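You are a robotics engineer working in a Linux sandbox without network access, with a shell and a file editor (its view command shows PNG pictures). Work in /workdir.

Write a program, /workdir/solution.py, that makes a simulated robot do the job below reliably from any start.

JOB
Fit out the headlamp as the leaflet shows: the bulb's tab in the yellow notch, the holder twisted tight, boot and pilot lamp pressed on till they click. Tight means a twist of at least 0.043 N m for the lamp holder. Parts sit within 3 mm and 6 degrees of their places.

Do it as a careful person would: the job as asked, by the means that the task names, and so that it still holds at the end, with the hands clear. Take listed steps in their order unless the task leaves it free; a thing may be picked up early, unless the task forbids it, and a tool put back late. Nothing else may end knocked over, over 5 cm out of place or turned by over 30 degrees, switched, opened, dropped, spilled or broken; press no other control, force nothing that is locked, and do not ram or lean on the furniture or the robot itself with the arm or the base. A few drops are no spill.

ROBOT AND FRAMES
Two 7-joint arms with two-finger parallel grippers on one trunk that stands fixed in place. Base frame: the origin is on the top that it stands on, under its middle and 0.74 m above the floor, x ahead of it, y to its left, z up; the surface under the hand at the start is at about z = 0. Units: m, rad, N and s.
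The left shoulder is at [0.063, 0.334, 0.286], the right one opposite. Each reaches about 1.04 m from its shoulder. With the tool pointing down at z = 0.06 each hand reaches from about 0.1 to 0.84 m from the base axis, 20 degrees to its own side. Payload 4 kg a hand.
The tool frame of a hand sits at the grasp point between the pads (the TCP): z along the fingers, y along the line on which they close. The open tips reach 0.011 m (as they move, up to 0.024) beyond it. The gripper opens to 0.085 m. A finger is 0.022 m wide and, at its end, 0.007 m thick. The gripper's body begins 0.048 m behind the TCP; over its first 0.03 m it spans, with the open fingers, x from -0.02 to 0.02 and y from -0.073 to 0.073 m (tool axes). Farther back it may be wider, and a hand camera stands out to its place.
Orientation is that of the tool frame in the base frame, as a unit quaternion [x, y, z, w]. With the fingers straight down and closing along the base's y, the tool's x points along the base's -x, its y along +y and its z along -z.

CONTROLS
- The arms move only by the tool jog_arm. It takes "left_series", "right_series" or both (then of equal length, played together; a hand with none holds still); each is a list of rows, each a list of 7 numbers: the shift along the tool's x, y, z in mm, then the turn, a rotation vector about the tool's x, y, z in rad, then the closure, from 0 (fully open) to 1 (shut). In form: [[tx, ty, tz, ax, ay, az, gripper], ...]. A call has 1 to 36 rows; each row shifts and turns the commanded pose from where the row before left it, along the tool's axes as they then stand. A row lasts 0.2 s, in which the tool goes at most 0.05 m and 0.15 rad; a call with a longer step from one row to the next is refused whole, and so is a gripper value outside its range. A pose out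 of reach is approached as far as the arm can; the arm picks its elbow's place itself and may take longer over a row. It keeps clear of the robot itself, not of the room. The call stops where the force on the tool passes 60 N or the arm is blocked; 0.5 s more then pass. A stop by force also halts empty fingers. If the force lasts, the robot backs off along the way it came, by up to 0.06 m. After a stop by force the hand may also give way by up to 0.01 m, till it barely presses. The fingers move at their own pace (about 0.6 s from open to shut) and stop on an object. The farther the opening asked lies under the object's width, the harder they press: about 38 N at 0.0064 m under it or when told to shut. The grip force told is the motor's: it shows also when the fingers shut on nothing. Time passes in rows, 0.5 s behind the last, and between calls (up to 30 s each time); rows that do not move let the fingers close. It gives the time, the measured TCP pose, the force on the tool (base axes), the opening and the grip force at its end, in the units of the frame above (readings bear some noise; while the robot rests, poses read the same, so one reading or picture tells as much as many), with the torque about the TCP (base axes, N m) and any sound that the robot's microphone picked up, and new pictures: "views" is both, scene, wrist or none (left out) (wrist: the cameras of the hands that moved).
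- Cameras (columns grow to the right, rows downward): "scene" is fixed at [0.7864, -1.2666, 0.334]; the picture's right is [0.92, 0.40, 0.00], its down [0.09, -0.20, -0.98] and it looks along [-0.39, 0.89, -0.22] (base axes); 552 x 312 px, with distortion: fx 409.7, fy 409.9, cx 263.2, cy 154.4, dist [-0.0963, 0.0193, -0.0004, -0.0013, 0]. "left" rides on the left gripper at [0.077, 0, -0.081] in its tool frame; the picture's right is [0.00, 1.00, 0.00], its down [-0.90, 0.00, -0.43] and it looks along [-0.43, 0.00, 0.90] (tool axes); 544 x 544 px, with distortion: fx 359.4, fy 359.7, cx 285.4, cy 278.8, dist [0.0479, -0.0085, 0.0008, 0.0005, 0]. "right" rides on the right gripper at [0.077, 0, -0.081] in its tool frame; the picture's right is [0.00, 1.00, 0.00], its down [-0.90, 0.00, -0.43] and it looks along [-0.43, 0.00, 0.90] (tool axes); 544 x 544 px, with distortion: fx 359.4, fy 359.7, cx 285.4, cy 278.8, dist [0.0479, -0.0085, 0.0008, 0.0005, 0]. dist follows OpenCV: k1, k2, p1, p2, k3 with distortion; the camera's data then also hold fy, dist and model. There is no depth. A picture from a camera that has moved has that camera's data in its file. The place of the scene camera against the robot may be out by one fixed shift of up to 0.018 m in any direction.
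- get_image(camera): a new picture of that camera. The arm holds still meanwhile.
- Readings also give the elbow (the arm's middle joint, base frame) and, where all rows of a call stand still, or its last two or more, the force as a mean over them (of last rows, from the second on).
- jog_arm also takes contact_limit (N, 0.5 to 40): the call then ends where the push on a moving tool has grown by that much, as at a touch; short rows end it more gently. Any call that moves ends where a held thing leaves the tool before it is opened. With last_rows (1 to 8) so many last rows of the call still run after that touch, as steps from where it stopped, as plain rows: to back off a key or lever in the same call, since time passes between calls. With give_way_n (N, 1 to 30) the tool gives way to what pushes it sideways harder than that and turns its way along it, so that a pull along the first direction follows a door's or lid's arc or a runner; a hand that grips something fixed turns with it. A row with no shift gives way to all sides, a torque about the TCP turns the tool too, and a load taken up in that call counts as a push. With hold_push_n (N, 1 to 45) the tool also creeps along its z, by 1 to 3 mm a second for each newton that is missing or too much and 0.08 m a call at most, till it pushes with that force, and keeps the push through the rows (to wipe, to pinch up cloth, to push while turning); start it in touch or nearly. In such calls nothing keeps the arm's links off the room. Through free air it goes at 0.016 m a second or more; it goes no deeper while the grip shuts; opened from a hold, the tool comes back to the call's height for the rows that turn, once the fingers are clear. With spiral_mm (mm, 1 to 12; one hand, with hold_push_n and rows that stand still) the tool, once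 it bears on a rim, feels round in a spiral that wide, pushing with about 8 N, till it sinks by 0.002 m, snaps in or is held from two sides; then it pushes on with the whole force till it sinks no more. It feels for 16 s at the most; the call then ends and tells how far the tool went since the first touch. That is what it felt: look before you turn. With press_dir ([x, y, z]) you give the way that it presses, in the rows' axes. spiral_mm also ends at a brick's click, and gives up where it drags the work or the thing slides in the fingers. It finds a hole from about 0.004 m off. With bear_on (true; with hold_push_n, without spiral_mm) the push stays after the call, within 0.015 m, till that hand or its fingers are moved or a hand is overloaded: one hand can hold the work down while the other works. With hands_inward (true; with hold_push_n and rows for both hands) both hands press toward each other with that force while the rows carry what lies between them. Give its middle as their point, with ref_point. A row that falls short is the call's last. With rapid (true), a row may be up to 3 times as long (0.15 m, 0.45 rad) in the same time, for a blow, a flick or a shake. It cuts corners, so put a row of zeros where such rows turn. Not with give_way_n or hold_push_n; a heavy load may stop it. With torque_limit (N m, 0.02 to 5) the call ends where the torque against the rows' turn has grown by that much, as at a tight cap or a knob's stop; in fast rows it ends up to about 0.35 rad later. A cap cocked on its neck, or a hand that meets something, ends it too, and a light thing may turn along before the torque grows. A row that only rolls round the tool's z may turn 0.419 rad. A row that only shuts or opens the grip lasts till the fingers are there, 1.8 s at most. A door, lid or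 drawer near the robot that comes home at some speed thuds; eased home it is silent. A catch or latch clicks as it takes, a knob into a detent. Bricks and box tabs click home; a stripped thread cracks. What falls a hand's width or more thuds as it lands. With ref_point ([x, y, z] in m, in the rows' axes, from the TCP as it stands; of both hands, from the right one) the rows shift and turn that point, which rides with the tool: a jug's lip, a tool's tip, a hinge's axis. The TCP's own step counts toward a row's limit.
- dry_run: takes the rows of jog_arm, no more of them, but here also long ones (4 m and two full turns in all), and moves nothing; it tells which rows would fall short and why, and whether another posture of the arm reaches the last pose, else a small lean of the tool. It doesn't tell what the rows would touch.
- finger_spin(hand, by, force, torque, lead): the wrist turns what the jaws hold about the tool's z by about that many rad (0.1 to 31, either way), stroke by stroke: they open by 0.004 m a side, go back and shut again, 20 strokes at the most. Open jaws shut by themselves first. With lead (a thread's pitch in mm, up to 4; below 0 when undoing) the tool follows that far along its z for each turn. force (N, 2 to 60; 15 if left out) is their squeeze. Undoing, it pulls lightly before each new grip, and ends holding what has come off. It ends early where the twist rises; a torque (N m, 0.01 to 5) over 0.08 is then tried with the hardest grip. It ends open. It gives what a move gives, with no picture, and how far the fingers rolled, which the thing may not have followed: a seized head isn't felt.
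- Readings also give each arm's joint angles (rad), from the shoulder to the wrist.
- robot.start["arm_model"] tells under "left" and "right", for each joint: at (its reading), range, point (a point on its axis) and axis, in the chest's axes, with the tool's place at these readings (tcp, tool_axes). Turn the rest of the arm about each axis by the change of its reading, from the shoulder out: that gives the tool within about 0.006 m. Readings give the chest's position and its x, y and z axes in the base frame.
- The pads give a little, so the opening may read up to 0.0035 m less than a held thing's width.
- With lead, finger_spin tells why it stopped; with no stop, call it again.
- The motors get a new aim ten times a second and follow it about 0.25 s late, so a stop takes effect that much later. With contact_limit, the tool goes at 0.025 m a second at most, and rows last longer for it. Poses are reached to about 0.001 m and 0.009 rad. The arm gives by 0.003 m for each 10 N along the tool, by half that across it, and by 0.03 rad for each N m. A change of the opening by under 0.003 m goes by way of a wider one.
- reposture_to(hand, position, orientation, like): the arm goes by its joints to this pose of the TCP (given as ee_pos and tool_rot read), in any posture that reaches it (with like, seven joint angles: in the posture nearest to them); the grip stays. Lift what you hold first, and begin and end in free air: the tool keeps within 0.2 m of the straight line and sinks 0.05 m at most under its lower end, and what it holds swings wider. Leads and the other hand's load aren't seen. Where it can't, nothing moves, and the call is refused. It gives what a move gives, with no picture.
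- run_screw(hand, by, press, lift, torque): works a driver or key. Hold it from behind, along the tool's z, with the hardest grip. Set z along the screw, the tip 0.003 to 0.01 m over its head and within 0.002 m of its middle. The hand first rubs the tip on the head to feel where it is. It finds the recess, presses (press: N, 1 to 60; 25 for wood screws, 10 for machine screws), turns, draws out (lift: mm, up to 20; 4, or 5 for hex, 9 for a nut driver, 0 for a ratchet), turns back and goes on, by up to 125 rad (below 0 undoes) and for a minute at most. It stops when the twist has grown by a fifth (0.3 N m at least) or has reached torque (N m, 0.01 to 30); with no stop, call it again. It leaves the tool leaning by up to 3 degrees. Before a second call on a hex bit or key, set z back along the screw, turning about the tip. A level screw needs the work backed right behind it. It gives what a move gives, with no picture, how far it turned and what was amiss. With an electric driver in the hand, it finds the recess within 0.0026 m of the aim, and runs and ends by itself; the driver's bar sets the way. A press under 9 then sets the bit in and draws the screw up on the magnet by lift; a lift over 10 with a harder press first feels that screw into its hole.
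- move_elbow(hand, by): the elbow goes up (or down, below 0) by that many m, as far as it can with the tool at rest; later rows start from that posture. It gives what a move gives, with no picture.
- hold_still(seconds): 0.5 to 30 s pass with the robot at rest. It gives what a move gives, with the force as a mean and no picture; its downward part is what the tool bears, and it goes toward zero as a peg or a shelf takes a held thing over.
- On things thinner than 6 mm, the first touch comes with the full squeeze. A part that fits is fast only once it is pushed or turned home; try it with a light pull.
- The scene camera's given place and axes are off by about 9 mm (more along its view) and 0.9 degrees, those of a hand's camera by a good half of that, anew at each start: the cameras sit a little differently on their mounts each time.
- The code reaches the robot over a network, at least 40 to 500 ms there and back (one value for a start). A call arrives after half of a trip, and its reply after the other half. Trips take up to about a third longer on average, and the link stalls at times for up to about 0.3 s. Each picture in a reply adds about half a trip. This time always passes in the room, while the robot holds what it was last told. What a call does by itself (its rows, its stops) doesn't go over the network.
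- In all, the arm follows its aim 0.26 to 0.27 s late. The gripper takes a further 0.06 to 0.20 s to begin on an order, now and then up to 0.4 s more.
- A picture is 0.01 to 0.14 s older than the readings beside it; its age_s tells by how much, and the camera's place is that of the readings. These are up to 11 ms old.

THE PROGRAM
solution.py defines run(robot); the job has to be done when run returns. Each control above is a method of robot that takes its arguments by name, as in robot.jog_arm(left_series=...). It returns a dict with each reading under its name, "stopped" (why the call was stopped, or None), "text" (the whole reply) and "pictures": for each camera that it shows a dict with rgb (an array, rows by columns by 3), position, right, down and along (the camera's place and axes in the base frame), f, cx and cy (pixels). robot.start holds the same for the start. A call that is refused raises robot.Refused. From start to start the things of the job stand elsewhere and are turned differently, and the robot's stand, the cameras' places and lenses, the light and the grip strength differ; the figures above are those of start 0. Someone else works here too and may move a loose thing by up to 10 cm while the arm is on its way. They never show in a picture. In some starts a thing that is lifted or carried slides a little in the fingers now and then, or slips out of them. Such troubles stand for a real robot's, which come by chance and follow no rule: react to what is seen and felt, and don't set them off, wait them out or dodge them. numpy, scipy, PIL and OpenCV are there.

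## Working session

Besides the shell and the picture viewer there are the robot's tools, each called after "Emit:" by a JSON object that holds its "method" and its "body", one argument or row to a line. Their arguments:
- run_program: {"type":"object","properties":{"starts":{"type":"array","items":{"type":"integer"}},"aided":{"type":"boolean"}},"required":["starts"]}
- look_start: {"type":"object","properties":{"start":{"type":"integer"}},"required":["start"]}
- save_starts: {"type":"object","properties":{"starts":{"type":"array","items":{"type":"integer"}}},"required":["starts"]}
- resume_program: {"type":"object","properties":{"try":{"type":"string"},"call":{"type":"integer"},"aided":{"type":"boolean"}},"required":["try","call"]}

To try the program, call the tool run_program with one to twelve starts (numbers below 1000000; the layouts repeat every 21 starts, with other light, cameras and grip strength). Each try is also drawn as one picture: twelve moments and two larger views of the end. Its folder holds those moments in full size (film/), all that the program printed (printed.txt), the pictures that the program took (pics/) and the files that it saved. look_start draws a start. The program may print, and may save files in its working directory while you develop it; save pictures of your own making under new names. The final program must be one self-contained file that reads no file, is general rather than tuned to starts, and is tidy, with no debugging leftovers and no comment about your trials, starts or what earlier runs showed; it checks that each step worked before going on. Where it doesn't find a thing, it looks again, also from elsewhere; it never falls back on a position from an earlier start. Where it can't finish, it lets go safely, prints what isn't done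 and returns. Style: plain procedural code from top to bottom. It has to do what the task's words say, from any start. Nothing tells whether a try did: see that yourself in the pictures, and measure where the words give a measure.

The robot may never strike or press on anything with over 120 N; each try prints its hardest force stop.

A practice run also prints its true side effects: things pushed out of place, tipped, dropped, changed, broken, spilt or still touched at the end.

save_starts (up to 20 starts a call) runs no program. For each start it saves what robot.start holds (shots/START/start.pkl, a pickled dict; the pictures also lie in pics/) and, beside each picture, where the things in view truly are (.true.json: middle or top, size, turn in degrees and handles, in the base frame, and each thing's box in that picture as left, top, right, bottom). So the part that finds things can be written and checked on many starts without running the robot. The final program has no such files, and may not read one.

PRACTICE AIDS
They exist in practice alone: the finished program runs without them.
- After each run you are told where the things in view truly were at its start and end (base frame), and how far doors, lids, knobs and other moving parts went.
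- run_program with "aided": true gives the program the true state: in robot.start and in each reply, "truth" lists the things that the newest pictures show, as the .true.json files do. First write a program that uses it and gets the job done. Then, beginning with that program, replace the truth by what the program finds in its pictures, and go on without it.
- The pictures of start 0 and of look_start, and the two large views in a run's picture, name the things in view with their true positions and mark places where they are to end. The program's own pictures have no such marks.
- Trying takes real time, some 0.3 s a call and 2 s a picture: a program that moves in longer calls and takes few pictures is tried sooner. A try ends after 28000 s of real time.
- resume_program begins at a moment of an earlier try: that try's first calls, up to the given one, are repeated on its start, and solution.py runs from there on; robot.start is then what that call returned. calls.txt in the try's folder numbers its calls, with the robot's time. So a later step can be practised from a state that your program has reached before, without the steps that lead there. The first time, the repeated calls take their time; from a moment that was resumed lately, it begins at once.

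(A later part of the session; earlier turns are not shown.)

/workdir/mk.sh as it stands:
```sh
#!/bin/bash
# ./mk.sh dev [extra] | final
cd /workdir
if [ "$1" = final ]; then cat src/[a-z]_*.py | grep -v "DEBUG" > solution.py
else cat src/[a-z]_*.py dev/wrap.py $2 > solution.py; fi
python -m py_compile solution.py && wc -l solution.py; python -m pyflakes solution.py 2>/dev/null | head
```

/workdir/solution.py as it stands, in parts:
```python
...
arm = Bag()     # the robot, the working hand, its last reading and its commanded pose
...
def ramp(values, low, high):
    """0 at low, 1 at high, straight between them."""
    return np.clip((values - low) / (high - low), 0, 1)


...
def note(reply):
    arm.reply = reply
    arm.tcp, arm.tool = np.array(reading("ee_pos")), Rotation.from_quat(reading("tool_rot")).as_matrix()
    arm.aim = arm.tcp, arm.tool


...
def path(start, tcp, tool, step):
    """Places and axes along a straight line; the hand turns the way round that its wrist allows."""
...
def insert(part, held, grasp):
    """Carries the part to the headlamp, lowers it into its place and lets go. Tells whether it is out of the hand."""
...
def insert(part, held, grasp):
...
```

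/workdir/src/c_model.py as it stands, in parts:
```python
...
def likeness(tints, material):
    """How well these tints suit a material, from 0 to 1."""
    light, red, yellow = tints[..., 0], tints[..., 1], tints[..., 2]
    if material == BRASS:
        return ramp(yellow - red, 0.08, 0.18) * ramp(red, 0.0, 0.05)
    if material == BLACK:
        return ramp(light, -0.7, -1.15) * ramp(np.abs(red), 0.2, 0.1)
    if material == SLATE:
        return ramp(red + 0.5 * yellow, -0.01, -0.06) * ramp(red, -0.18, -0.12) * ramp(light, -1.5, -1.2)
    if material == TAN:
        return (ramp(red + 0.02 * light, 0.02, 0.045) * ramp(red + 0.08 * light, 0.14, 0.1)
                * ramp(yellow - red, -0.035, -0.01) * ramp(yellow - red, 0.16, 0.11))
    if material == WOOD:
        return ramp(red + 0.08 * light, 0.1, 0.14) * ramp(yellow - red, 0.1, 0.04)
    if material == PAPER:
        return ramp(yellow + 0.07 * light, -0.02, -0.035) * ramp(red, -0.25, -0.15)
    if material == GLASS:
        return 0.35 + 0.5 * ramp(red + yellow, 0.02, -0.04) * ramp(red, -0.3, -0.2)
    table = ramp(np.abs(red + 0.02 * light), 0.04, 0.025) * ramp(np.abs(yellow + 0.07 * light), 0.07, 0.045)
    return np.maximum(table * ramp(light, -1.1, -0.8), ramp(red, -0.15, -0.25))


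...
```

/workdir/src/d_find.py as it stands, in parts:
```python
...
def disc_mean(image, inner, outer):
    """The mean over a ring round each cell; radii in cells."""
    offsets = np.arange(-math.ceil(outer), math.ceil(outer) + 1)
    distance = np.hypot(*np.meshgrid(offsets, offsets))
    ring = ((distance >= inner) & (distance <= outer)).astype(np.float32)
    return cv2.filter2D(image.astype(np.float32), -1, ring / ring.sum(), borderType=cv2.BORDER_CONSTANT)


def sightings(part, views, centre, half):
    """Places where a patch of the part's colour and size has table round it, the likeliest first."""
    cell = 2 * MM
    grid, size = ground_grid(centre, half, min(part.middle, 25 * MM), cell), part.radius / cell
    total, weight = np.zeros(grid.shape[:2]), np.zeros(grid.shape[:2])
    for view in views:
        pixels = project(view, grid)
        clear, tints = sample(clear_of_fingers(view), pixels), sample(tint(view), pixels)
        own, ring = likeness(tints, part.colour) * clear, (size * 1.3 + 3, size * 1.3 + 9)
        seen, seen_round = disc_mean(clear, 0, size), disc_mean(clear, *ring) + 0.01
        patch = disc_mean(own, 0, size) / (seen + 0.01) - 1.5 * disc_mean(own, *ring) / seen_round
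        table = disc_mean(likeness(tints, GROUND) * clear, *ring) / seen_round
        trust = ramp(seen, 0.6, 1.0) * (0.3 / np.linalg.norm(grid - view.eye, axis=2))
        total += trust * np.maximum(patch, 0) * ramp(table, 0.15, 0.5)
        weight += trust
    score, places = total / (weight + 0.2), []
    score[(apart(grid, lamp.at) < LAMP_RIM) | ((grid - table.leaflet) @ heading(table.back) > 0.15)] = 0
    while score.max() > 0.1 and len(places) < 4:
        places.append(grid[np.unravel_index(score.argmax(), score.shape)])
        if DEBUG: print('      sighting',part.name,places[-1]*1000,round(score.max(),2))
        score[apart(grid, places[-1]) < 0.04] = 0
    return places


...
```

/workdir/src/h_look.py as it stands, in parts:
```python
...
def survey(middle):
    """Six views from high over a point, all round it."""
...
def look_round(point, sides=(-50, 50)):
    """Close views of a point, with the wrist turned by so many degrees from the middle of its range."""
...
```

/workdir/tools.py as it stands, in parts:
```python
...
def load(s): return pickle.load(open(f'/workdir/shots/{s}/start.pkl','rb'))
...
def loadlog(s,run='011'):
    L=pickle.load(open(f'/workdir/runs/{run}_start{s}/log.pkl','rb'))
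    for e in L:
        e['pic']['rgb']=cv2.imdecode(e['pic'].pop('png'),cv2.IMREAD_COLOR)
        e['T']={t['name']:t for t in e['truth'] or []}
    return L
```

Emit:
{"method": "run_program", "body": {
  "starts": [100,101,102,103,104,107],
  "aided": true
}}

```text
start 100: the program ran to its end; ended at 18 s after 12 calls; force stops 0; side effects: none; picture: runs/014_start100/film.png
truly, at the start (base frame, m): headlamp middle [0.474, -0.502, 0.036], turned -45.0 degrees; headlamp bulb middle [0.623, -0.477, 0.026], turned 162.0 degrees; lamp holder middle [0.417, -0.683, 0.02], turned 172.0 degrees; dust boot middle [0.607, -0.703, 0.015], turned -117.0 degrees; pilot lamp middle [0.351, -0.342, 0.019], turned 90.0 degrees; lamp block middle [0.397, -0.334, 0.02], turned -30.0 degrees; leaflet middle [0.621, -0.26, 0.133], turned -48.0 degrees
truly, at the end (base frame, m): headlamp middle [0.474, -0.502, 0.036], turned -45.0 degrees; headlamp bulb middle [0.623, -0.477, 0.026], turned 162.0 degrees; lamp holder middle [0.417, -0.683, 0.02], turned 172.0 degrees; dust boot middle [0.607, -0.703, 0.015], turned -117.0 degrees; pilot lamp middle [0.351, -0.342, 0.019], turned 90.0 degrees; lamp block middle [0.397, -0.334, 0.02], turned -30.0 degrees; leaflet middle [0.621, -0.26, 0.133], turned -48.0 degrees
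nt call last):
  File "solution.py", line 1487, in run
    _run(robot)
    ~~~~^^^^^^^
  File "solution.py", line 1413, in run
    if middle is not None and get_bearings(middle):
                              ~~~~~~~~~~~~^^^^^^^^
  File "solution.py", line 1091, in get_bearings
    part.place = next(iter(sightings(part, views, middle, 0.45)), None)
                           ~~~~~~~~~^^^^^^^^^^^^^^^^^^^^^^^^^^^
  File "solution.py", line 425, in sightings
    score[(apart(grid, lamp.at) < LAMP_RIM) | ((grid - table.leaflet) @ heading(table.back) > 0.15)] = 0
                                                       ^^^^^^^^^^^^^
AttributeError: 'numpy.ndarray' object has no attribute 'leaflet'
 
t 17.1 cpu 7 pics 6

start 101: the program ran to its end; ended at 15 s after 13 calls; force stops 0; side effects: none; picture: runs/014_start101/film.png
truly, at the start (base frame, m): headlamp middle [0.48, -0.5, 0.036], turned -43.0 degrees; headlamp bulb middle [0.361, -0.305, 0.026], turned -56.0 degrees; lamp holder middle [0.485, -0.696, 0.02], turned -24.0 degrees; dust boot middle [0.656, -0.567, 0.015], turned 120.0 degrees; pilot lamp middle [0.593, -0.474, 0.019], turned -32.0 degrees; lamp block middle [0.311, -0.382, 0.02], turned -45.0 degrees; leaflet middle [0.684, -0.312, 0.133], turned -34.0 degrees
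truly, at the end (base frame, m): headlamp middle [0.48, -0.5, 0.036], turned -43.0 degrees; headlamp bulb middle [0.361, -0.305, 0.026], turned -56.0 degrees; lamp holder middle [0.485, -0.696, 0.02], turned -24.0 degrees; dust boot middle [0.656, -0.567, 0.015], turned 120.0 degrees; pilot lamp middle [0.593, -0.474, 0.019], turned -32.0 degrees; lamp block middle [0.311, -0.382, 0.02], turned -45.0 degrees; leaflet middle [0.684, -0.312, 0.133], turned -34.0 degrees
nt call last):
  File "solution.py", line 1487, in run
    _run(robot)
    ~~~~^^^^^^^
  File "solution.py", line 1413, in run
    if middle is not None and get_bearings(middle):
                              ~~~~~~~~~~~~^^^^^^^^
  File "solution.py", line 1091, in get_bearings
    part.place = next(iter(sightings(part, views, middle, 0.45)), None)
                           ~~~~~~~~~^^^^^^^^^^^^^^^^^^^^^^^^^^^
  File "solution.py", line 425, in sightings
    score[(apart(grid, lamp.at) < LAMP_RIM) | ((grid - table.leaflet) @ heading(table.back) > 0.15)] = 0
                                                       ^^^^^^^^^^^^^
AttributeError: 'numpy.ndarray' object has no attribute 'leaflet'
 
t 15.1 cpu 7 pics 6

start 102: the program ran to its end; ended at 16 s after 12 calls; force stops 0; side effects: none; picture: runs/014_start102/film.png
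truly, at the start (base frame, m): headlamp middle [0.48, -0.501, 0.036], turned -40.0 degrees; headlamp bulb middle [0.298, -0.286, 0.026], turned 96.0 degrees; lamp holder middle [0.362, -0.631, 0.02], turned -73.0 degrees; dust boot middle [0.677, -0.668, 0.015], turned -88.0 degrees; pilot lamp middle [0.402, -0.354, 0.019], turned -116.0 degrees; lamp block middle [0.311, -0.382, 0.02], turned -45.0 degrees; leaflet middle [0.706, -0.374, 0.133], turned -53.0 degrees
truly, at the end (base frame, m): headlamp middle [0.48, -0.501, 0.036], turned -40.0 degrees; headlamp bulb middle [0.298, -0.286, 0.026], turned 96.0 degrees; lamp holder middle [0.362, -0.631, 0.02], turned -73.0 degrees; dust boot middle [0.677, -0.668, 0.015], turned -88.0 degrees; pilot lamp middle [0.402, -0.354, 0.019], turned -116.0 degrees; lamp block middle [0.311, -0.382, 0.02], turned -45.0 degrees; leaflet middle [0.706, -0.374, 0.133], turned -53.0 degrees
nt call last):
  File "solution.py", line 1487, in run
    _run(robot)
    ~~~~^^^^^^^
  File "solution.py", line 1413, in run
    if middle is not None and get_bearings(middle):
                              ~~~~~~~~~~~~^^^^^^^^
  File "solution.py", line 1091, in get_bearings
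    part.place = next(iter(sightings(part, views, middle, 0.45)), None)
                           ~~~~~~~~~^^^^^^^^^^^^^^^^^^^^^^^^^^^
  File "solution.py", line 425, in sightings
    score[(apart(grid, lamp.at) < LAMP_RIM) | ((grid - table.leaflet) @ heading(table.back) > 0.15)] = 0
                                                       ^^^^^^^^^^^^^
AttributeError: 'numpy.ndarray' object has no attribute 'leaflet'
 
t 16.0 cpu 8 pics 6

start 103: the program ran to its end; ended at 15 s after 12 calls; force stops 0; side effects: none; picture: runs/014_start103/film.png
truly, at the start (base frame, m): headlamp middle [0.477, -0.504, 0.036], turned -48.0 degrees; headlamp bulb middle [0.414, -0.362, 0.026], turned -170.0 degrees; lamp holder middle [0.665, -0.547, 0.02], turned -109.0 degrees; dust boot middle [0.593, -0.691, 0.015], turned -64.0 degrees; pilot lamp middle [0.188, -0.482, 0.019], turned -104.0 degrees; lamp block middle [0.311, -0.382, 0.02], turned -45.0 degrees; leaflet middle [0.73, -0.362, 0.133], turned -48.0 degrees
truly, at the end (base frame, m): headlamp middle [0.477, -0.504, 0.036], turned -48.0 degrees; headlamp bulb middle [0.414, -0.362, 0.026], turned -170.0 degrees; lamp holder middle [0.665, -0.547, 0.02], turned -109.0 degrees; dust boot middle [0.593, -0.691, 0.015], turned -64.0 degrees; pilot lamp middle [0.188, -0.482, 0.019], turned -104.0 degrees; lamp block middle [0.311, -0.382, 0.02], turned -45.0 degrees; leaflet middle [0.73, -0.362, 0.133], turned -48.0 degrees
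nt call last):
  File "solution.py", line 1487, in run
    _run(robot)
    ~~~~^^^^^^^
  File "solution.py", line 1413, in run
    if middle is not None and get_bearings(middle):
                              ~~~~~~~~~~~~^^^^^^^^
  File "solution.py", line 1091, in get_bearings
    part.place = next(iter(sightings(part, views, middle, 0.45)), None)
                           ~~~~~~~~~^^^^^^^^^^^^^^^^^^^^^^^^^^^
  File "solution.py", line 425, in sightings
    score[(apart(grid, lamp.at) < LAMP_RIM) | ((grid - table.leaflet) @ heading(table.back) > 0.15)] = 0
                                                       ^^^^^^^^^^^^^
AttributeError: 'numpy.ndarray' object has no attribute 'leaflet'
 
t 14.4 cpu 7 pics 6

start 104: the program ran to its end; ended at 14 s after 12 calls; force stops 0; side effects: none; picture: runs/014_start104/film.png
truly, at the start (base frame, m): headlamp middle [0.482, -0.51, 0.036], turned -45.0 degrees; headlamp bulb middle [0.426, -0.361, 0.026], turned 128.0 degrees; lamp holder middle [0.36, -0.629, 0.02], turned 171.0 degrees; dust boot middle [0.589, -0.606, 0.015], turned -30.0 degrees; pilot lamp middle [0.203, -0.423, 0.019], turned 83.0 degrees; lamp block middle [0.311, -0.382, 0.02], turned -45.0 degrees; leaflet middle [0.688, -0.347, 0.133], turned -36.0 degrees
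truly, at the end (base frame, m): headlamp middle [0.482, -0.51, 0.036], turned -45.0 degrees; headlamp bulb middle [0.426, -0.361, 0.026], turned 128.0 degrees; lamp holder middle [0.36, -0.629, 0.02], turned 171.0 degrees; dust boot middle [0.589, -0.606, 0.015], turned -30.0 degrees; pilot lamp middle [0.203, -0.423, 0.019], turned 83.0 degrees; lamp block middle [0.311, -0.382, 0.02], turned -45.0 degrees; leaflet middle [0.688, -0.347, 0.133], turned -36.0 degrees
nt call last):
  File "solution.py", line 1487, in run
    _run(robot)
    ~~~~^^^^^^^
  File "solution.py", line 1413, in run
    if middle is not None and get_bearings(middle):
                              ~~~~~~~~~~~~^^^^^^^^
  File "solution.py", line 1091, in get_bearings
    part.place = next(iter(sightings(part, views, middle, 0.45)), None)
                           ~~~~~~~~~^^^^^^^^^^^^^^^^^^^^^^^^^^^
  File "solution.py", line 425, in sightings
    score[(apart(grid, lamp.at) < LAMP_RIM) | ((grid - table.leaflet) @ heading(table.back) > 0.15)] = 0
                                                       ^^^^^^^^^^^^^
AttributeError: 'numpy.ndarray' object has no attribute 'leaflet'
 
t 14.2 cpu 6 pics 6

start 107: the program ran to its end; ended at 20 s after 12 calls; force stops 0; side effects: none; picture: runs/014_start107/film.png
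truly, at the start (base frame, m): headlamp middle [0.568, 0.4, 0.036], turned 48.0 degrees; headlamp bulb middle [0.394, 0.296, 0.026], turned -90.0 degrees; lamp holder middle [0.693, 0.463, 0.02], turned 16.0 degrees; dust boot middle [0.683, 0.645, 0.015], turned 101.0 degrees; pilot lamp middle [0.302, 0.269, 0.019], turned 175.0 degrees; leaflet middle [0.351, 0.547, 0.133], turned 45.0 degrees
truly, at the end (base frame, m): headlamp middle [0.568, 0.4, 0.036], turned 48.0 degrees; headlamp bulb middle [0.394, 0.296, 0.026], turned -90.0 degrees; lamp holder middle [0.693, 0.463, 0.02], turned 16.0 degrees; dust boot middle [0.683, 0.645, 0.015], turned 101.0 degrees; lamp block middle [0.452, 0.241, 0.02], turned 45.0 degrees; leaflet middle [0.351, 0.547, 0.133], turned 45.0 degrees
nt call last):
  File "solution.py", line 1487, in run
    _run(robot)
    ~~~~^^^^^^^
  File "solution.py", line 1413, in run
    if middle is not None and get_bearings(middle):
                              ~~~~~~~~~~~~^^^^^^^^
  File "solution.py", line 1091, in get_bearings
    part.place = next(iter(sightings(part, views, middle, 0.45)), None)
                           ~~~~~~~~~^^^^^^^^^^^^^^^^^^^^^^^^^^^
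  File "solution.py", line 425, in sightings
    score[(apart(grid, lamp.at) < LAMP_RIM) | ((grid - table.leaflet) @ heading(table.back) > 0.15)] = 0
                                                       ^^^^^^^^^^^^^
AttributeError: 'numpy.ndarray' object has no attribute 'leaflet'
 
t 19.2 cpu 7 pics 6
```

```bash
cd /workdir; python - <<'E'
def sub(f,a,b):
    s=open(f).read(); assert s.count(a)==1,(f,a,s.count(a)); open(f,'w').write(s.replace(a,b))
sub('src/d_find.py',"        table = disc_mean(","        bare = disc_mean(")
sub('src/d_find.py',"ramp(table, 0.15, 0.5)","ramp(bare, 0.15, 0.5)")
sub('src/c_model.py',"    table = ramp(np.abs(red + 0.02","    beige = ramp(np.abs(red + 0.02")
sub('src/c_model.py',"np.maximum(table * ramp(light","np.maximum(beige * ramp(light")
E
cat > dev/replay.py <<'E'
"""Smoke test: plays the logged pictures of a try to solution.py in order."""
import os,sys; os.environ['OMP_NUM_THREADS']='1'; sys.path.insert(0,'/workdir')
from tools import *
from scipy.spatial.transform import Rotation as Ro
import importlib.util
s,run=int(sys.argv[1]),sys.argv[2]; L=loadlog(s,run); st=load(s%21); os.chdir('/workdir/tmp')
spec=importlib.util.spec_from_file_location('sol','/workdir/solution.py'); sol=importlib.util.module_from_spec(spec); spec.loader.exec_module(sol)
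class Robot:
    class Refused(Exception): pass
    start=st; k=0; r=dict(st); h=L[0]['hand']
    def jog_arm(self,**o):
        h=self.h; r=self.r=dict(self.r); p=np.array(r[h+'_ee_pos']); R=Ro.from_quat(r[h+'_tool_rot'])
        rows=o[h+'_series']; assert 1<=len(rows)<=36
        for row in rows:
            assert np.linalg.norm(row[:3])<=50.01 and np.linalg.norm(row[3:6])<=(0.419 if not any(row[3:5]) else 0.15),row
            p=p+R.apply(row[:3])/1000; R=R*Ro.from_rotvec(row[3:6])
        w=0.085*(1-row[6]); r[h+'_opening']=w+0.011 if sys._getframe(3).f_code.co_name=='pick' and sys._getframe(2).f_code.co_name=='fingers' or sol.arm.load else w
        if sol.arm.load: r[h+'_opening']=sol.arm.load[1].width if w<sol.arm.load[1].width else w
        if 'hold_push_n' in o and sol.arm.load: part,held=sol.arm.load; p[2]=part.seat-R.apply(held.foot)[2]
        r.update({h+'_ee_pos':p.tolist(),h+'_tool_rot':R.as_quat().tolist(),'stopped':'torque' if o.get('torque_limit',1)<0.1 else None,'text':'heard: snap' if 'hold_push_n' in o else '',h+'_ft_torque':[0,0,0.2],'time_s':r['time_s']+0.2*len(rows)+0.5})
        return r
    def move_elbow(self,**o): return self.r
    def get_image(self,camera):
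        want=sys._getframe(2).f_code.co_name
        for k in range(self.k,len(L)):
            if L[k]['name'].split('/')[1].startswith(want): break
        else: raise self.Refused('log ended')
        if k>self.k+1 and want=='check_hold': k=self.k-1
        self.k=k+1; e=L[k]; self.r=dict(e['r']); sol.note(self.r)
        return dict(pictures={camera:dict(e['pic'])},truth=e['truth'])
sol.run(Robot())
E
./mk.sh dev; time python dev/replay.py 28 013 | tail -30
```

```text
1492 solution.py
t34 bulb at [ 201. -455.   -1.] tilt 0 q2.5
pick failed
The robot refused a move: log ended
Not done: bulb, lamp holder, dust boot, pilot lamp. 
t 114.3 cpu 17 pics 15
real	0m17.581s
user	0m16.510s
sys	0m0.442s
```

```bash
cd /workdir; sed -i "s/r\[h+'_opening'\]=w+0.011 if sys._getframe(3).*$/names=[f.name for f in __import__('traceback').extract_stack()]; r[h+'_opening']=w+0.011 if 'fingers' in names and 'pick' in names else w/" dev/replay.py; time python dev/replay.py 28 013 | tail -30; grep -c . tmp/trace.txt
```

```text
t34 bulb at [ 201. -455.   -1.] tilt 0 q2.5
t70 bulb lamp [ 473. -502.   32.] tilt 0 q2.1
The bulb is fitted.
t77 lamp h at [ 650. -558.   -1.] tilt 0 q1.8
t114 lamp h lamp [ 473. -502.   61.] tilt 1 q2.3
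t148 lamp h lamp [ 473. -502.   59.] tilt 0 q2.3
The lamp holder is fitted.
t156 dust b at [ 715. -609.   -2.] tilt 0 q2.0
t190 dust b lamp [ 474. -501.   54.] tilt 1 q2.0
The dust boot is fitted.
t198 pilot  at [ 331. -315.   -1.] tilt 0 q2.4
t232 pilot  lamp [ 509. -537.   44.] tilt 1 q2.2
The pilot lamp is fitted. 
t 232.29999999999998 cpu 50 pics 52
446
real	0m50.871s
user	0m49.316s
sys	0m0.569s
```

```bash
cd /workdir; ./mk.sh dev dev/scen.py
```

```text
1515 solution.py
```

Emit:
{"method": "run_program", "body": {
  "starts": [100,101,102,103,104,107],
  "aided": true
}}

```text
start 100: the program ran to its end; ended at 681 s after 300 calls; force stops 0; side effects: head boot on the floor; picture: runs/015_start100/film.png
truly, at the start (base frame, m): headlamp middle [0.474, -0.502, 0.036], turned -45.0 degrees; headlamp bulb middle [0.623, -0.477, 0.026], turned 162.0 degrees; lamp holder middle [0.417, -0.683, 0.02], turned 172.0 degrees; dust boot middle [0.607, -0.703, 0.015], turned -117.0 degrees; pilot lamp middle [0.351, -0.342, 0.019], turned 90.0 degrees; lamp block middle [0.397, -0.334, 0.02], turned -30.0 degrees; leaflet middle [0.621, -0.26, 0.133], turned -48.0 degrees
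truly, at the end (base frame, m): headlamp middle [0.474, -0.502, 0.036], turned -45.0 degrees; lamp holder middle [0.474, -0.502, 0.079], turned -46.0 degrees; pilot lamp middle [0.351, -0.342, 0.019], turned 90.0 degrees; green holder plug middle [0.881, -0.717, 0.01], turned -45.0 degrees; green lamp lead middle [0.775, -0.824, 0.004]; black holder plug middle [0.934, -0.77, 0.01], turned -45.0 degrees; leaflet middle [0.621, -0.26, 0.133], turned -48.0 degrees
t54 bulb at [ 622. -478.   -0.] tilt 0 q1.5
t80 SCEN drop mid bulb [ 561. -481.  150.]
t126 bulb at [ 561. -487.    7.] tilt 75 q2.1
grasp cost 6.1 lean 16->-59 lamp
grasp cost 6.1 lean 16->-59 lamp
t191 bulb lamp [ 474. -502.   33.] tilt 1 q1.5
t235 bulb lamp [ 472. -502.   33.] tilt 0 q1.9
The bulb is fitted.
t245 lamp h at [ 416. -683.   -0.] tilt 0 q2.2
pick failed
t270 lamp h at [ 451. -731.   -0.] tilt 0 q2.2
t293 SCEN drop lamp lamp holder [ 491. -504.  148.]
t338 lamp h at [ 641. -480.   -0.] tilt 0 q1.5
t380 lamp h lamp [ 474. -502.   63.] tilt 1 q2.3
t416 lamp h lamp [ 475. -502.   60.] tilt 1 q2.1
The lamp holder is fitted.
t425 dust b at [ 606. -703.   -1.] tilt 0 q2.0
t448 SCEN drop lift dust boot [ 599. -694.  149.]
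t675 dust b None
The dust boot is nowhere to be seen.
Not done: dust boot, pilot lamp. 
t 681.1 cpu 151 pics 121

start 101: the program ran to its end; ended at 577 s after 318 calls; force stops 0; side effects: none; picture: runs/015_start101/film.png
truly, at the start (base frame, m): headlamp middle [0.48, -0.5, 0.036], turned -43.0 degrees; headlamp bulb middle [0.361, -0.305, 0.026], turned -56.0 degrees; lamp holder middle [0.485, -0.696, 0.02], turned -24.0 degrees; dust boot middle [0.656, -0.567, 0.015], turned 120.0 degrees; pilot lamp middle [0.593, -0.474, 0.019], turned -32.0 degrees; lamp block middle [0.311, -0.382, 0.02], turned -45.0 degrees; leaflet middle [0.684, -0.312, 0.133], turned -34.0 degrees
truly, at the end (base frame, m): headlamp middle [0.481, -0.5, 0.036], turned -43.0 degrees; headlamp bulb middle [0.48, -0.501, 0.059], turned -40.0 degrees; lamp holder middle [0.481, -0.5, 0.079], turned -42.0 degrees; dust boot middle [0.481, -0.5, 0.07], turned 124.0 degrees; pilot lamp middle [0.561, -0.577, 0.019], turned 135.0 degrees; leaflet middle [0.684, -0.312, 0.133], turned -34.0 degrees; lamp block middle [0.311, -0.382, 0.02], turned -46.0 degrees; green lamp lead middle [0.774, -0.824, 0.004]; green holder plug middle [0.881, -0.717, 0.01], turned -45.0 degrees
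t48 bulb at [ 363. -304.   -1.] tilt 0 q1.7
t69 SCEN drop mid bulb [ 411. -406.  147.]
t105 bulb at [ 426. -406.    6.] tilt 76 q2.0
grasp cost 8.3 lean -8->-8 [ 334. -582.    0.]
grasp cost 8.3 lean -8->-8 [ 334. -582.    0.]
pick failed
t136 bulb at [ 426. -406.    5.] tilt 76 q2.0
grasp cost 18.3 lean -8->-8 [ 334. -582.    0.]
grasp cost 18.3 lean -8->-8 [ 334. -582.    0.]
t187 bulb at [ 321. -615.    5.] tilt 76 q2.2
grasp cost 6.3 lean 16->-60 lamp
grasp cost 6.3 lean 16->-60 lamp
t247 bulb lamp [ 480. -501.   36.] tilt 1 q1.8
t286 bulb lamp [ 480. -500.   33.] tilt 0 q1.9
The bulb is fitted.
t294 lamp h at [ 485. -696.   -0.] tilt 0 q2.2
t306 SLIP
t309 SCEN drop lift lamp holder [ 482. -694.  158.]
t389 lamp h at [ 476. -688.   -0.] tilt 0 q2.0
t426 lamp h lamp [ 480. -501.   63.] tilt 1 q2.2
t456 lamp h lamp [ 480. -501.   59.] tilt 1 q2.2
The lamp holder is fitted.
t463 dust b at [ 655. -566.   -0.] tilt 0 q2.1
SCEN bias dust boot
t507 STOP stopped in row 9 (right hand): it sank and bears again, or is held from two side
spiral ['the right tool went since the first touch: [-0.0011, -0.0035, -0.0173]', 'heard: snap', 'stopped in row 9 (right hand): it sank and bears again, or is held from two sides; the commanded pose is now t']
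t514 dust b lamp [ 480. -501.   55.] tilt 1 q2.0
The dust boot is fitted.
t523 pilot  at [ 593. -475.   -0.] tilt 0 q2.3
t539 SCEN drop lamp pilot lamp [ 525. -547.  149.]
t577 pilot  at [ 561. -576.   37.] tilt 180 q2.0
Traceback (most recent call last):
  File "solution.py", line 1487, in run
    _run(robot)
    ~~~~^^^^^^^
  File "solution.py", line 1414, in run
    while left and fit(left[0]):
                   ~~~^^^^^^^^^
  File "solution.py", line 1467, in wrapped
    t0 = time.process_time(); out = f(*a, **k)
                                    ~^^^^^^^^^
  File "solution.py", line 1384, in fit
    if DEBUG: print('   grasp',part.name,round(grasp.cost,1),'spot',grasp.spot,grasp.aligned,round(np.degrees(slant_of(grasp.held))))
                                               ^^^^^^^^^^
AttributeError: 'NoneType' object has no attribute 'cost'
 
t 576.9 cpu 128 pics 121

start 102: the program ran to its end; ended at 703 s after 355 calls; force stops 0; side effects: none; picture: runs/015_start102/film.png
truly, at the start (base frame, m): headlamp middle [0.48, -0.501, 0.036], turned -40.0 degrees; headlamp bulb middle [0.298, -0.286, 0.026], turned 96.0 degrees; lamp holder middle [0.362, -0.631, 0.02], turned -73.0 degrees; dust boot middle [0.677, -0.668, 0.015], turned -88.0 degrees; pilot lamp middle [0.402, -0.354, 0.019], turned -116.0 degrees; lamp block middle [0.311, -0.382, 0.02], turned -45.0 degrees; leaflet middle [0.706, -0.374, 0.133], turned -53.0 degrees
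truly, at the end (base frame, m): headlamp middle [0.48, -0.503, 0.036], turned -40.0 degrees; lamp holder middle [0.48, -0.503, 0.079], turned -40.0 degrees; dust boot middle [0.48, -0.503, 0.07], turned -77.0 degrees; pilot lamp middle [0.518, -0.535, 0.064], turned -165.0 degrees; lamp block middle [0.311, -0.382, 0.02], turned -45.0 degrees; leaflet middle [0.706, -0.374, 0.133], turned -53.0 degrees
t34 bulb at [ 297. -286.   -1.] tilt 0 q1.9
t53 SCEN drop mid bulb [ 374. -395.  149.]
t96 bulb at [ 390. -392.    5.] tilt 76 q2.2
grasp cost 6.5 lean -36->40 lamp
grasp cost 6.5 lean -36->40 lamp
t214 bulb at [ 574. -630.   -1.] tilt 0 q2.3
t251 bulb lamp [ 480. -502.   31.] tilt 0 q2.0
The bulb is fitted.
t259 lamp h at [ 362. -631.   -1.] tilt 0 q2.3
t276 SCEN drop lift lamp holder [ 373. -603.  150.]
t321 lamp h at [ 383. -595.   22.] tilt 111 q2.1
grasp cost 7.5 lean 30->-56 [ 358. -258.    0.]
grasp cost 7.5 lean 30->-56 [ 358. -258.    0.]
t381 lamp h at [ 344. -243.   -2.] tilt 0 q1.8
t417 lamp h lamp [ 480. -502.   61.] tilt 0 q2.3
t460 lamp h lamp [ 480. -502.   58.] tilt 1 q2.2
The lamp holder is fitted.
t468 dust b at [ 677. -668.   -1.] tilt 0 q2.0
SCEN bias dust boot
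t511 dust b lamp [ 479. -504.   53.] tilt 1 q1.9
t533 dust b lamp [ 479. -503.   54.] tilt 1 q2.0
The dust boot is fitted.
t542 pilot  at [ 403. -355.    7.] tilt 90 q2.8
grasp cost 4.4 lean -30->60 lamp
t565 SCEN drop lamp pilot lamp [ 524. -521.  149.]
t610 pilot  at [ 627. -500.    9.] tilt 90 q2.6
grasp cost 8.4 lean 0->0 [ 466. -342.    0.]
grasp cost 8.4 lean 0->0 [ 466. -342.    0.]
t660 pilot  at [ 478. -363.    7.] tilt 90 q2.8
grasp cost 3.9 lean -36->54 lamp
t700 pilot  lamp [ 518. -536.   44.] tilt 1 q2.3
The pilot lamp is fitted. 
t 703.2 cpu 141 pics 128

start 103: the program ran to its end; ended at 608 s after 348 calls; force stops 0; side effects: none; picture: runs/015_start103/film.png
truly, at the start (base frame, m): headlamp middle [0.477, -0.504, 0.036], turned -48.0 degrees; headlamp bulb middle [0.414, -0.362, 0.026], turned -170.0 degrees; lamp holder middle [0.665, -0.547, 0.02], turned -109.0 degrees; dust boot middle [0.593, -0.691, 0.015], turned -64.0 degrees; pilot lamp middle [0.188, -0.482, 0.019], turned -104.0 degrees; lamp block middle [0.311, -0.382, 0.02], turned -45.0 degrees; leaflet middle [0.73, -0.362, 0.133], turned -48.0 degrees
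truly, at the end (base frame, m): headlamp middle [0.465, -0.502, 0.036], turned -53.0 degrees; lamp holder middle [0.465, -0.502, 0.079], turned -49.0 degrees; dust boot middle [0.418, -0.651, 0.015], turned -95.0 degrees; pilot lamp middle [0.188, -0.482, 0.019], turned -104.0 degrees; lamp block middle [0.311, -0.382, 0.02], turned -45.0 degrees; leaflet middle [0.73, -0.362, 0.133], turned -48.0 degrees; green banded flat plug middle [0.669, -0.93, 0.008], turned -45.0 degrees; green lamp lead middle [0.775, -0.824, 0.004]
t32 bulb at [ 414. -364.   -1.] tilt 0 q2.1
t48 SCEN drop mid bulb [ 443. -422.  147.]
t87 bulb at [ 439. -416.    0.] tilt 0 q2.4
t124 bulb lamp [ 477. -505.   32.] tilt 1 q2.0
The bulb is fitted.
t131 lamp h at [ 665. -547.   -1.] tilt 0 q1.9
t149 SCEN drop lift lamp holder [ 634. -552.  151.]
t192 lamp h at [ 545. -661.   -2.] tilt 0 q2.0
t234 lamp h lamp [ 477. -505.   61.] tilt 1 q2.3
t274 lamp h lamp [ 476. -504.   57.] tilt 1 q2.2
The lamp holder is fitted.
t282 dust b at [ 593. -691.   -1.] tilt 0 q2.0
t302 SCEN drop lamp dust boot [ 490. -502.  150.]
t310 dust b lamp [ 477. -504.   59.] tilt 2 q1.6
t334 dust b lamp [ 477. -507.   60.] tilt 1 q1.6
t359 dust b lamp [ 476. -509.   60.] tilt 2 q1.6
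t385 dust b lamp [ 475. -512.   59.] tilt 1 q1.6
t410 dust b lamp [ 474. -514.   60.] tilt 1 q1.7
t437 dust b lamp [ 473. -515.   60.] tilt 0 q1.7
t463 dust b lamp [ 473. -515.   60.] tilt 0 q1.7
t488 dust b lamp [ 473. -515.   60.] tilt 0 q1.7
t513 dust b lamp [ 475. -516.   63.] tilt 0 q1.7
spiral ['the right tool went since the first touch: [0.0016, 0.0068, -0.0015]']
Not done: dust boot, pilot lamp. 
t 607.8 cpu 117 pics 113

start 104: the program ran to its end; ended at 808 s after 476 calls; force stops 0; side effects: none; picture: runs/015_start104/film.png
truly, at the start (base frame, m): headlamp middle [0.482, -0.51, 0.036], turned -45.0 degrees; headlamp bulb middle [0.426, -0.361, 0.026], turned 128.0 degrees; lamp holder middle [0.36, -0.629, 0.02], turned 171.0 degrees; dust boot middle [0.589, -0.606, 0.015], turned -30.0 degrees; pilot lamp middle [0.203, -0.423, 0.019], turned 83.0 degrees; lamp block middle [0.311, -0.382, 0.02], turned -45.0 degrees; leaflet middle [0.688, -0.347, 0.133], turned -36.0 degrees
truly, at the end (base frame, m): headlamp middle [0.481, -0.511, 0.036], turned -44.0 degrees; headlamp bulb middle [0.48, -0.512, 0.059], turned -44.0 degrees; lamp holder middle [0.481, -0.511, 0.079], turned -44.0 degrees; dust boot middle [0.481, -0.511, 0.07], turned -17.0 degrees; pilot lamp middle [0.52, -0.547, 0.068], turned 63.0 degrees; leaflet middle [0.688, -0.347, 0.133], turned -36.0 degrees; lamp block middle [0.311, -0.382, 0.02], turned -45.0 degrees; green holder plug middle [0.881, -0.717, 0.01], turned -45.0 degrees
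t32 bulb at [ 425. -362.   -0.] tilt 0 q1.9
pick failed
t56 bulb at [ 423. -344.    6.] tilt 76 q2.3
grasp cost 8.0 lean 16->-60 lamp
grasp cost 8.0 lean 16->-60 lamp
t91 SCEN drop mid bulb [ 457. -408.  149.]
t134 bulb at [ 451. -394.    5.] tilt 76 q2.3
grasp cost 6.2 lean 16->-60 lamp
grasp cost 6.2 lean 16->-60 lamp
t188 bulb lamp [ 482. -510.   36.] tilt 1 q2.0
t223 bulb lamp [ 482. -510.   33.] tilt 0 q2.2
The bulb is fitted.
t231 lamp h at [ 360. -628.   -0.] tilt 0 q2.4
SCEN bias lamp holder
t319 lamp h at [ 479. -664.   -1.] tilt 0 q2.3
t354 lamp h lamp [ 481. -510.   61.] tilt 0 q2.4
t385 lamp h lamp [ 481. -509.   58.] tilt 0 q2.3
The lamp holder is fitted.
t392 dust b at [ 589. -607.   -0.] tilt 0 q2.1
t412 SCEN drop lift dust boot [ 580. -581.  150.]
t452 dust b at [ 563. -570.    1.] tilt 0 q1.9
t485 dust b lamp [ 481. -510.   55.] tilt 1 q2.1
The dust boot is fitted.
t493 pilot  at [ 203. -423.   -1.] tilt 0 q2.7
t512 SCEN drop lamp pilot lamp [ 530. -553.  147.]
t542 pilot  at [ 522. -531.    9.] tilt 90 q1.5
grasp cost 13.5 lean -30->60 lamp
grasp cost 13.5 lean -30->60 lamp
pick failed
t602 pilot  at [ 534. -555.   -0.] tilt 0 q1.6
t641 pilot  lamp [ 515. -544.   44.] tilt 0 q1.4
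t665 pilot  lamp [ 515. -545.   45.] tilt 0 q1.3
t689 pilot  lamp [ 515. -545.   44.] tilt 0 q1.3
t714 pilot  lamp [ 515. -545.   43.] tilt 0 q1.4
t737 pilot  lamp [ 516. -545.   43.] tilt 0 q1.4
t762 pilot  lamp [ 516. -546.   43.] tilt 0 q1.4
t788 pilot  lamp [ 516. -546.   45.] tilt 0 q1.2
Not done: pilot lamp. 
t 807.8 cpu 169 pics 168

start 107: the program ran to its end; ended at 662 s after 333 calls; force stops 0; side effects: none; picture: runs/015_start107/film.png
truly, at the start (base frame, m): headlamp middle [0.568, 0.4, 0.036], turned 48.0 degrees; headlamp bulb middle [0.394, 0.296, 0.026], turned -90.0 degrees; lamp holder middle [0.693, 0.463, 0.02], turned 16.0 degrees; dust boot middle [0.683, 0.645, 0.015], turned 101.0 degrees; pilot lamp middle [0.302, 0.269, 0.019], turned 175.0 degrees; leaflet middle [0.351, 0.547, 0.133], turned 45.0 degrees
truly, at the end (base frame, m): headlamp middle [0.569, 0.4, 0.036], turned 47.0 degrees; lamp holder middle [0.569, 0.4, 0.079], turned 45.0 degrees; dust boot middle [0.569, 0.4, 0.07], turned 85.0 degrees; pilot lamp middle [0.603, 0.437, 0.064], turned -155.0 degrees; lamp block middle [0.452, 0.241, 0.02], turned 45.0 degrees; leaflet middle [0.351, 0.547, 0.133], turned 45.0 degrees
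t39 bulb at [395. 296.  -0.] tilt 0 q2.0
t62 SCEN drop mid bulb [487. 360. 149.]
t106 bulb at [479. 361.   6.] tilt 75 q2.4
grasp cost 6.2 lean 16->-59 lamp
grasp cost 6.2 lean 16->-59 lamp
t179 bulb lamp [567. 399.  34.] tilt 1 q2.0
t219 bulb lamp [569. 399.  33.] tilt 1 q2.0
The bulb is fitted.
t227 lamp h at [693. 463.  -1.] tilt 0 q2.1
SCEN bias lamp holder
t321 lamp h at [624. 251.  -1.] tilt 0 q2.1
t359 lamp h lamp [568. 399.  61.] tilt 1 q2.1
t392 lamp h lamp [569. 400.  59.] tilt 0 q2.1
The lamp holder is fitted.
t401 dust b at [683. 645.  -1.] tilt 0 q2.1
t422 SCEN drop lift dust boot [665. 633. 150.]
t502 dust b at [666. 630.  -0.] tilt 0 q2.1
t543 dust b lamp [569. 399.  54.] tilt 1 q2.0
The dust boot is fitted.
t551 pilot  at [302. 269.  -1.] tilt 0 q2.6
t572 SCEN drop lamp pilot lamp [618. 429. 149.]
t616 pilot  at [716. 472.   9.] tilt 90 q2.9
grasp cost 3.7 lean 30->-60 lamp
t659 pilot  lamp [603. 437.  44.] tilt 0 q2.5
The pilot lamp is fitted. 
t 662.2 cpu 107 pics 127
```

```bash
cd /workdir; cat > tr.sh <<'E'
#!/bin/bash
# tr.sh run start from to
awk -v a=$3 -v b=$4 '/^  [0-9]+\.[0-9] /{t=$1} t>=a&&t<=b' runs/$1_start$2/trace.txt | grep -v "hyp\|sighting\|rim\|socket\|^       \|look_round.*yaw.*lean\|survey.*lean\|   grasp \|on lamp" | sed -e 's/ Mz [^ ]* / /' -e 's/ j \[[^]]*\]//' -e 's/look \([0-9]*\) [a-z ]*\//look \1 /' -e "s/'contact_limit'/cl/" -e "s/'hold_push_n'/hp/" -e 's/stopped in row//' | cut -c1-${5:-175}
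E
chmod +x tr.sh; ./tr.sh 015 103 302 335; echo; ./tr.sh 015 104 530 642 | grep -v "held\|lamp True"
```

```text
  302.4 insert<fit 3  [ 490.4 -502.2  149.9] yaw -210 lean -9 F [-0.3, -1.4, -0.1] op 0.0368 
t302 SCEN drop lamp dust boot [ 490. -502.  150.]
  303.3 rise<travel<insert 1  [ 489.8 -501.6  159.8] yaw -210 lean -9 F [-0.6, -0.7, 0.2] op 0.0368 
  304.6 travel<insert<insert 3  [ 477.3 -502.3  159.2] yaw -199 lean -0 F [-0.7, -0.1, 0.3] op 0.0368 
  look 57 look_round<search_lamp TRUE [0.484, -0.5, 0.085] yaw -65.0 tilt 29 foot 0.059
  look 58 look_round<search_lamp TRUE [0.484, -0.5, 0.085] yaw -65.0 tilt 29 foot 0.059
   lamp True [ 476.8 -504.1    0. ] -48.6
t310 dust b lamp [ 477. -504.   59.] tilt 2 q1.6
      home? dust boot [-0.03 -0.05  3.67] 1.7 False None
 grasp cost 0.0 lean 0->0 lamp
  314.9 travel<pick<fit 7  [ 477.1 -504.3  161.3] yaw -200 lean -0 F [0.5, 0.0, -0.5] op 0.0679 
  315.8 pick<fit 1  [ 476.7 -504.7  132. ] yaw -200 lean -0 F [0.1, 0.0, -0.3] op 0.0679 
  look 59 pick<fit TRUE [0.484, -0.5, 0.085] yaw -65.0 tilt 29 foot 0.059
      again [-0.46  0.96] 0.78 0.63
  318.8 pick<fit 4 {cl: 4} [ 476.8 -503.2   84.8] yaw -200 lean -0 F [0.2, -0.3, 0.8] op 0.0679 
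  look 60 pick<fit TRUE [0.484, -0.5, 0.085] yaw -65.0 tilt 29 foot 0.059
      again [-0.59 -0.47] 1.04 0.58
  320.6 fingers<pick<fit 1  [ 477.7 -502.1   86. ] yaw -200 lean -0 F [1.4, 1.8, 1.8] op 0.0512 
  323.1 push<press_home<fit 9 {hp: 18} [ 477.8 -502.2   85.8] yaw -199 lean 0 F [-3.4, 4.1, 18.1] op 0.0512 
  325.6 push<press_home<fit 9 {hp: 26} [ 479.3 -502.8   75.9] yaw -199 lean 1 F [-2.0, 2.6, 21.7] op 0.0512 
  327.1 fingers<let_go<fit 1  [ 479.2 -502.8   74.9] yaw -199 lean 1 F [0.7, -0.2, -0.2] op 0.0676 
  328.4 rise<let_go<fit 3  [ 477.6 -503.1  151.2] yaw -200 lean -0 F [1.3, 1.1, -1.0] op 0.0676 
   miss [-1.6 -0.3 -8.8]
  look 61 look_round<search_lamp TRUE [0.483, -0.502, 0.085] yaw -66.0 tilt 28 foot 0.059
  look 62 look_round<search_lamp TRUE [0.483, -0.502, 0.085] yaw -66.0 tilt 28 foot 0.059
   lamp True [ 476.3 -506.     0. ] -49.2
t334 dust b lamp [ 477. -507.   60.] tilt 1 q1.6
      home? dust boot [ 0.11 -0.62  4.58] 0.7 False None
 grasp cost 0.0 lean 0->0 lamp

  look 120 look_round<search_lamp TRUE [0.539, -0.558, 0.019] yaw 66.0 tilt 40 foot -0.002
  look 121 look_round<search_near TRUE [0.539, -0.558, 0.019] yaw 66.0 tilt 40 foot -0.002
  look 122 look_round<search_near TRUE [0.539, -0.558, 0.019] yaw 66.0 tilt 40 foot -0.002
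      fit pilot lamp [ 522.35 -531.29    9.15] [ 0.55 -0.84  0.  ] 1.49
      fit pilot lamp [ 356.18 -412.06    8.21] [-0.43  0.9   0.01] 1.15
t542 pilot  at [ 522. -531.    9.] tilt 90 q1.5
      home? pilot lamp [ 20.18  -7.56 -60.73] 89.7 False None
grasp cost 13.5 lean -30->60 lamp
  look 123 look_round<fit TRUE [0.539, -0.558, 0.019] yaw 66.0 tilt 40 foot -0.002
  look 124 look_round<fit TRUE [0.539, -0.558, 0.019] yaw 66.0 tilt 40 foot -0.002
  look 125 look_round<fit TRUE [0.539, -0.558, 0.019] yaw 66.0 tilt 40 foot -0.002
grasp cost 13.5 lean -30->60 lamp
  568.1 travel<pick<fit 16  [ 543.  -565.3  160.8] yaw -237 lean -30 F [-0.6, 0.5, -1.2] op 0.0334 
  569.3 pick<fit 3  [ 545.7 -567.5   76.4] yaw -237 lean -30 F [-0.1, 0.8, -0.5] op 0.0334 
  look 126 pick<fit TRUE [0.539, -0.558, 0.019] yaw 66.0 tilt 40 foot -0.002
      again [-0.37  0.5 ] 0.32 0.4
  572.4 pick<fit 4 {cl: 4} [ 544.5 -565.4   36.5] yaw -237 lean -30 F [-0.1, -1.3, -0.2] op 0.0334 [' 4 (right hand): the force on the tool changed by as much as was asked; th
   miss [ 0.  -0.4  6.5]
pick failed
  573.9 rise<fit 4  [ 543.2 -565.8  159.9] yaw -237 lean -30 F [0.1, 0.9, -0.1] op 0.0334 
  look 127 look_round<search_lamp TRUE [0.54, -0.558, 0.018] yaw 69.0 tilt 43 foot -0.003
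  look 128 look_round<search_lamp TRUE [0.54, -0.558, 0.018] yaw 69.0 tilt 43 foot -0.003
  look 129 look_round<search_lamp TRUE [0.54, -0.558, 0.018] yaw 69.0 tilt 43 foot -0.003
  look 130 look_round<search_lamp TRUE [0.54, -0.558, 0.018] yaw 69.0 tilt 43 foot -0.003
  look 131 look_round<search_lamp TRUE [0.54, -0.558, 0.018] yaw 69.0 tilt 43 foot -0.003
  look 132 look_round<search_near TRUE [0.54, -0.558, 0.018] yaw 69.0 tilt 43 foot -0.003
  look 133 look_round<search_near TRUE [0.54, -0.558, 0.018] yaw 69.0 tilt 43 foot -0.003
      fit pilot lamp [ 534.5  -555.18   -0.17] [-0.  0.  1.] 1.63
t602 pilot  at [ 534. -555.   -0.] tilt 0 q1.6
      home? pilot lamp [ 18.62 -10.7  -45.17] 0.0 False None
 grasp cost 0.3 lean -8->-8 lamp
  608.7 travel<pick<fit 8  [ 537.3 -555.9  160.3] yaw -210 lean -8 F [0.0, -0.2, 0.4] op 0.0334 
  609.8 pick<fit 2  [ 535.7 -557.3   91.4] yaw -210 lean -8 F [0.3, 0.1, 0.4] op 0.0334 
  look 134 pick<fit TRUE [0.54, -0.558, 0.018] yaw 69.0 tilt 43 foot -0.003
      again [1.33 1.22] 0.99 0.65
  612.7 pick<fit 4 {cl: 4} [ 537.1 -555.5   47.1] yaw -210 lean -8 F [1.4, -0.3, 1.2] op 0.0334 
  look 135 pick<fit TRUE [0.54, -0.558, 0.018] yaw 69.0 tilt 43 foot -0.003
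      again [-0.07  0.13] 0.78 0.51
  614.4 fingers<pick<fit 1  [ 537.5 -555.4   47.6] yaw -210 lean -8 F [3.2, -0.1, 2.2] op 0.0159 
  615.7 rise<travel<insert 3  [ 536.7 -556.4  160.6] yaw -210 lean -8 F [0.3, 0.3, -1.8] op 0.0159 
  616.7 travel<insert<insert 1  [ 518.4 -544.6  159.3] yaw -210 lean -8 F [-0.3, -0.3, 0.2] op 0.0159 
  look 136 see_lamp<insert TRUE [0.522, -0.548, 0.129] yaw 70.0 tilt 43 foot 0.109
  look 137 check_hold<insert TRUE [0.522, -0.548, 0.13] yaw 70.0 tilt 43 foot 0.109
  619.1 line_up<insert<insert 2  [ 518.3 -544.2  115. ] yaw -210 lean -8 F [-0.9, 0.0, 0.8] op 0.0159 
  look 138 check_hold<line_up TRUE [0.522, -0.547, 0.085] yaw 70.0 tilt 43 foot 0.065
  621.4 line_up<insert<insert 1  [ 517.6 -545.9  114.9] yaw -210 lean -8 F [0.0, -0.2, -0.3] op 0.0159 
  look 139 check_hold<line_up TRUE [0.521, -0.549, 0.085] yaw 70.0 tilt 43 foot 0.064
  623.6 insert<insert<fit 1 {cl: 6} [ 518.1 -544.7  104.4] yaw -210 lean -8 F [0.8, 0.5, -0.2] op 0.0159 
  626.0 push<insert<insert 9 {hp: 11} [ 519.3 -546.1   97.1] yaw -210 lean -8 F [-2.3, 0.1, 11.9] op 0.0156 
  628.5 push<press_home<insert 9 {hp: 18} [ 519.3 -546.3   96.8] yaw -210 lean -7 F [-3.9, 1.7, 17.2] op 0.0156 
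  631.0 push<press_home<insert 9 {hp: 26} [ 518.4 -546.1   94.4] yaw -210 lean -7 F [-6.1, 2.3, 25.3] op 0.0156 
  633.3 fingers<let_go<insert 1  [ 517.5 -546.1   94.9] yaw -210 lean -7 F [-0.4, 0.6, 0.1] op 0.0345 
  634.3 rise<let_go<insert 2  [ 516.9 -545.4  145.8] yaw -210 lean -7 F [-0.6, 0.0, -0.4] op 0.0345 
   miss [ -0.6   0.7 -14.2]
  635.2 rise<fit 1  [ 516.5 -545.1  160. ] yaw -210 lean -8 F [-0.5, 0.7, 1.3] op 0.0345 
  look 140 look_round<search_lamp TRUE [0.518, -0.546, 0.067] yaw 62.0 tilt 82 foot 0.055
  look 141 look_round<search_lamp TRUE [0.518, -0.546, 0.067] yaw 62.0 tilt 82 foot 0.055
t641 pilot  lamp [ 515. -544.   44.] tilt 0 q1.4
      home? pilot lamp [-0.7   0.02 -1.02] 0.2 False None
 grasp cost 0.0 lean 0->0 lamp
```

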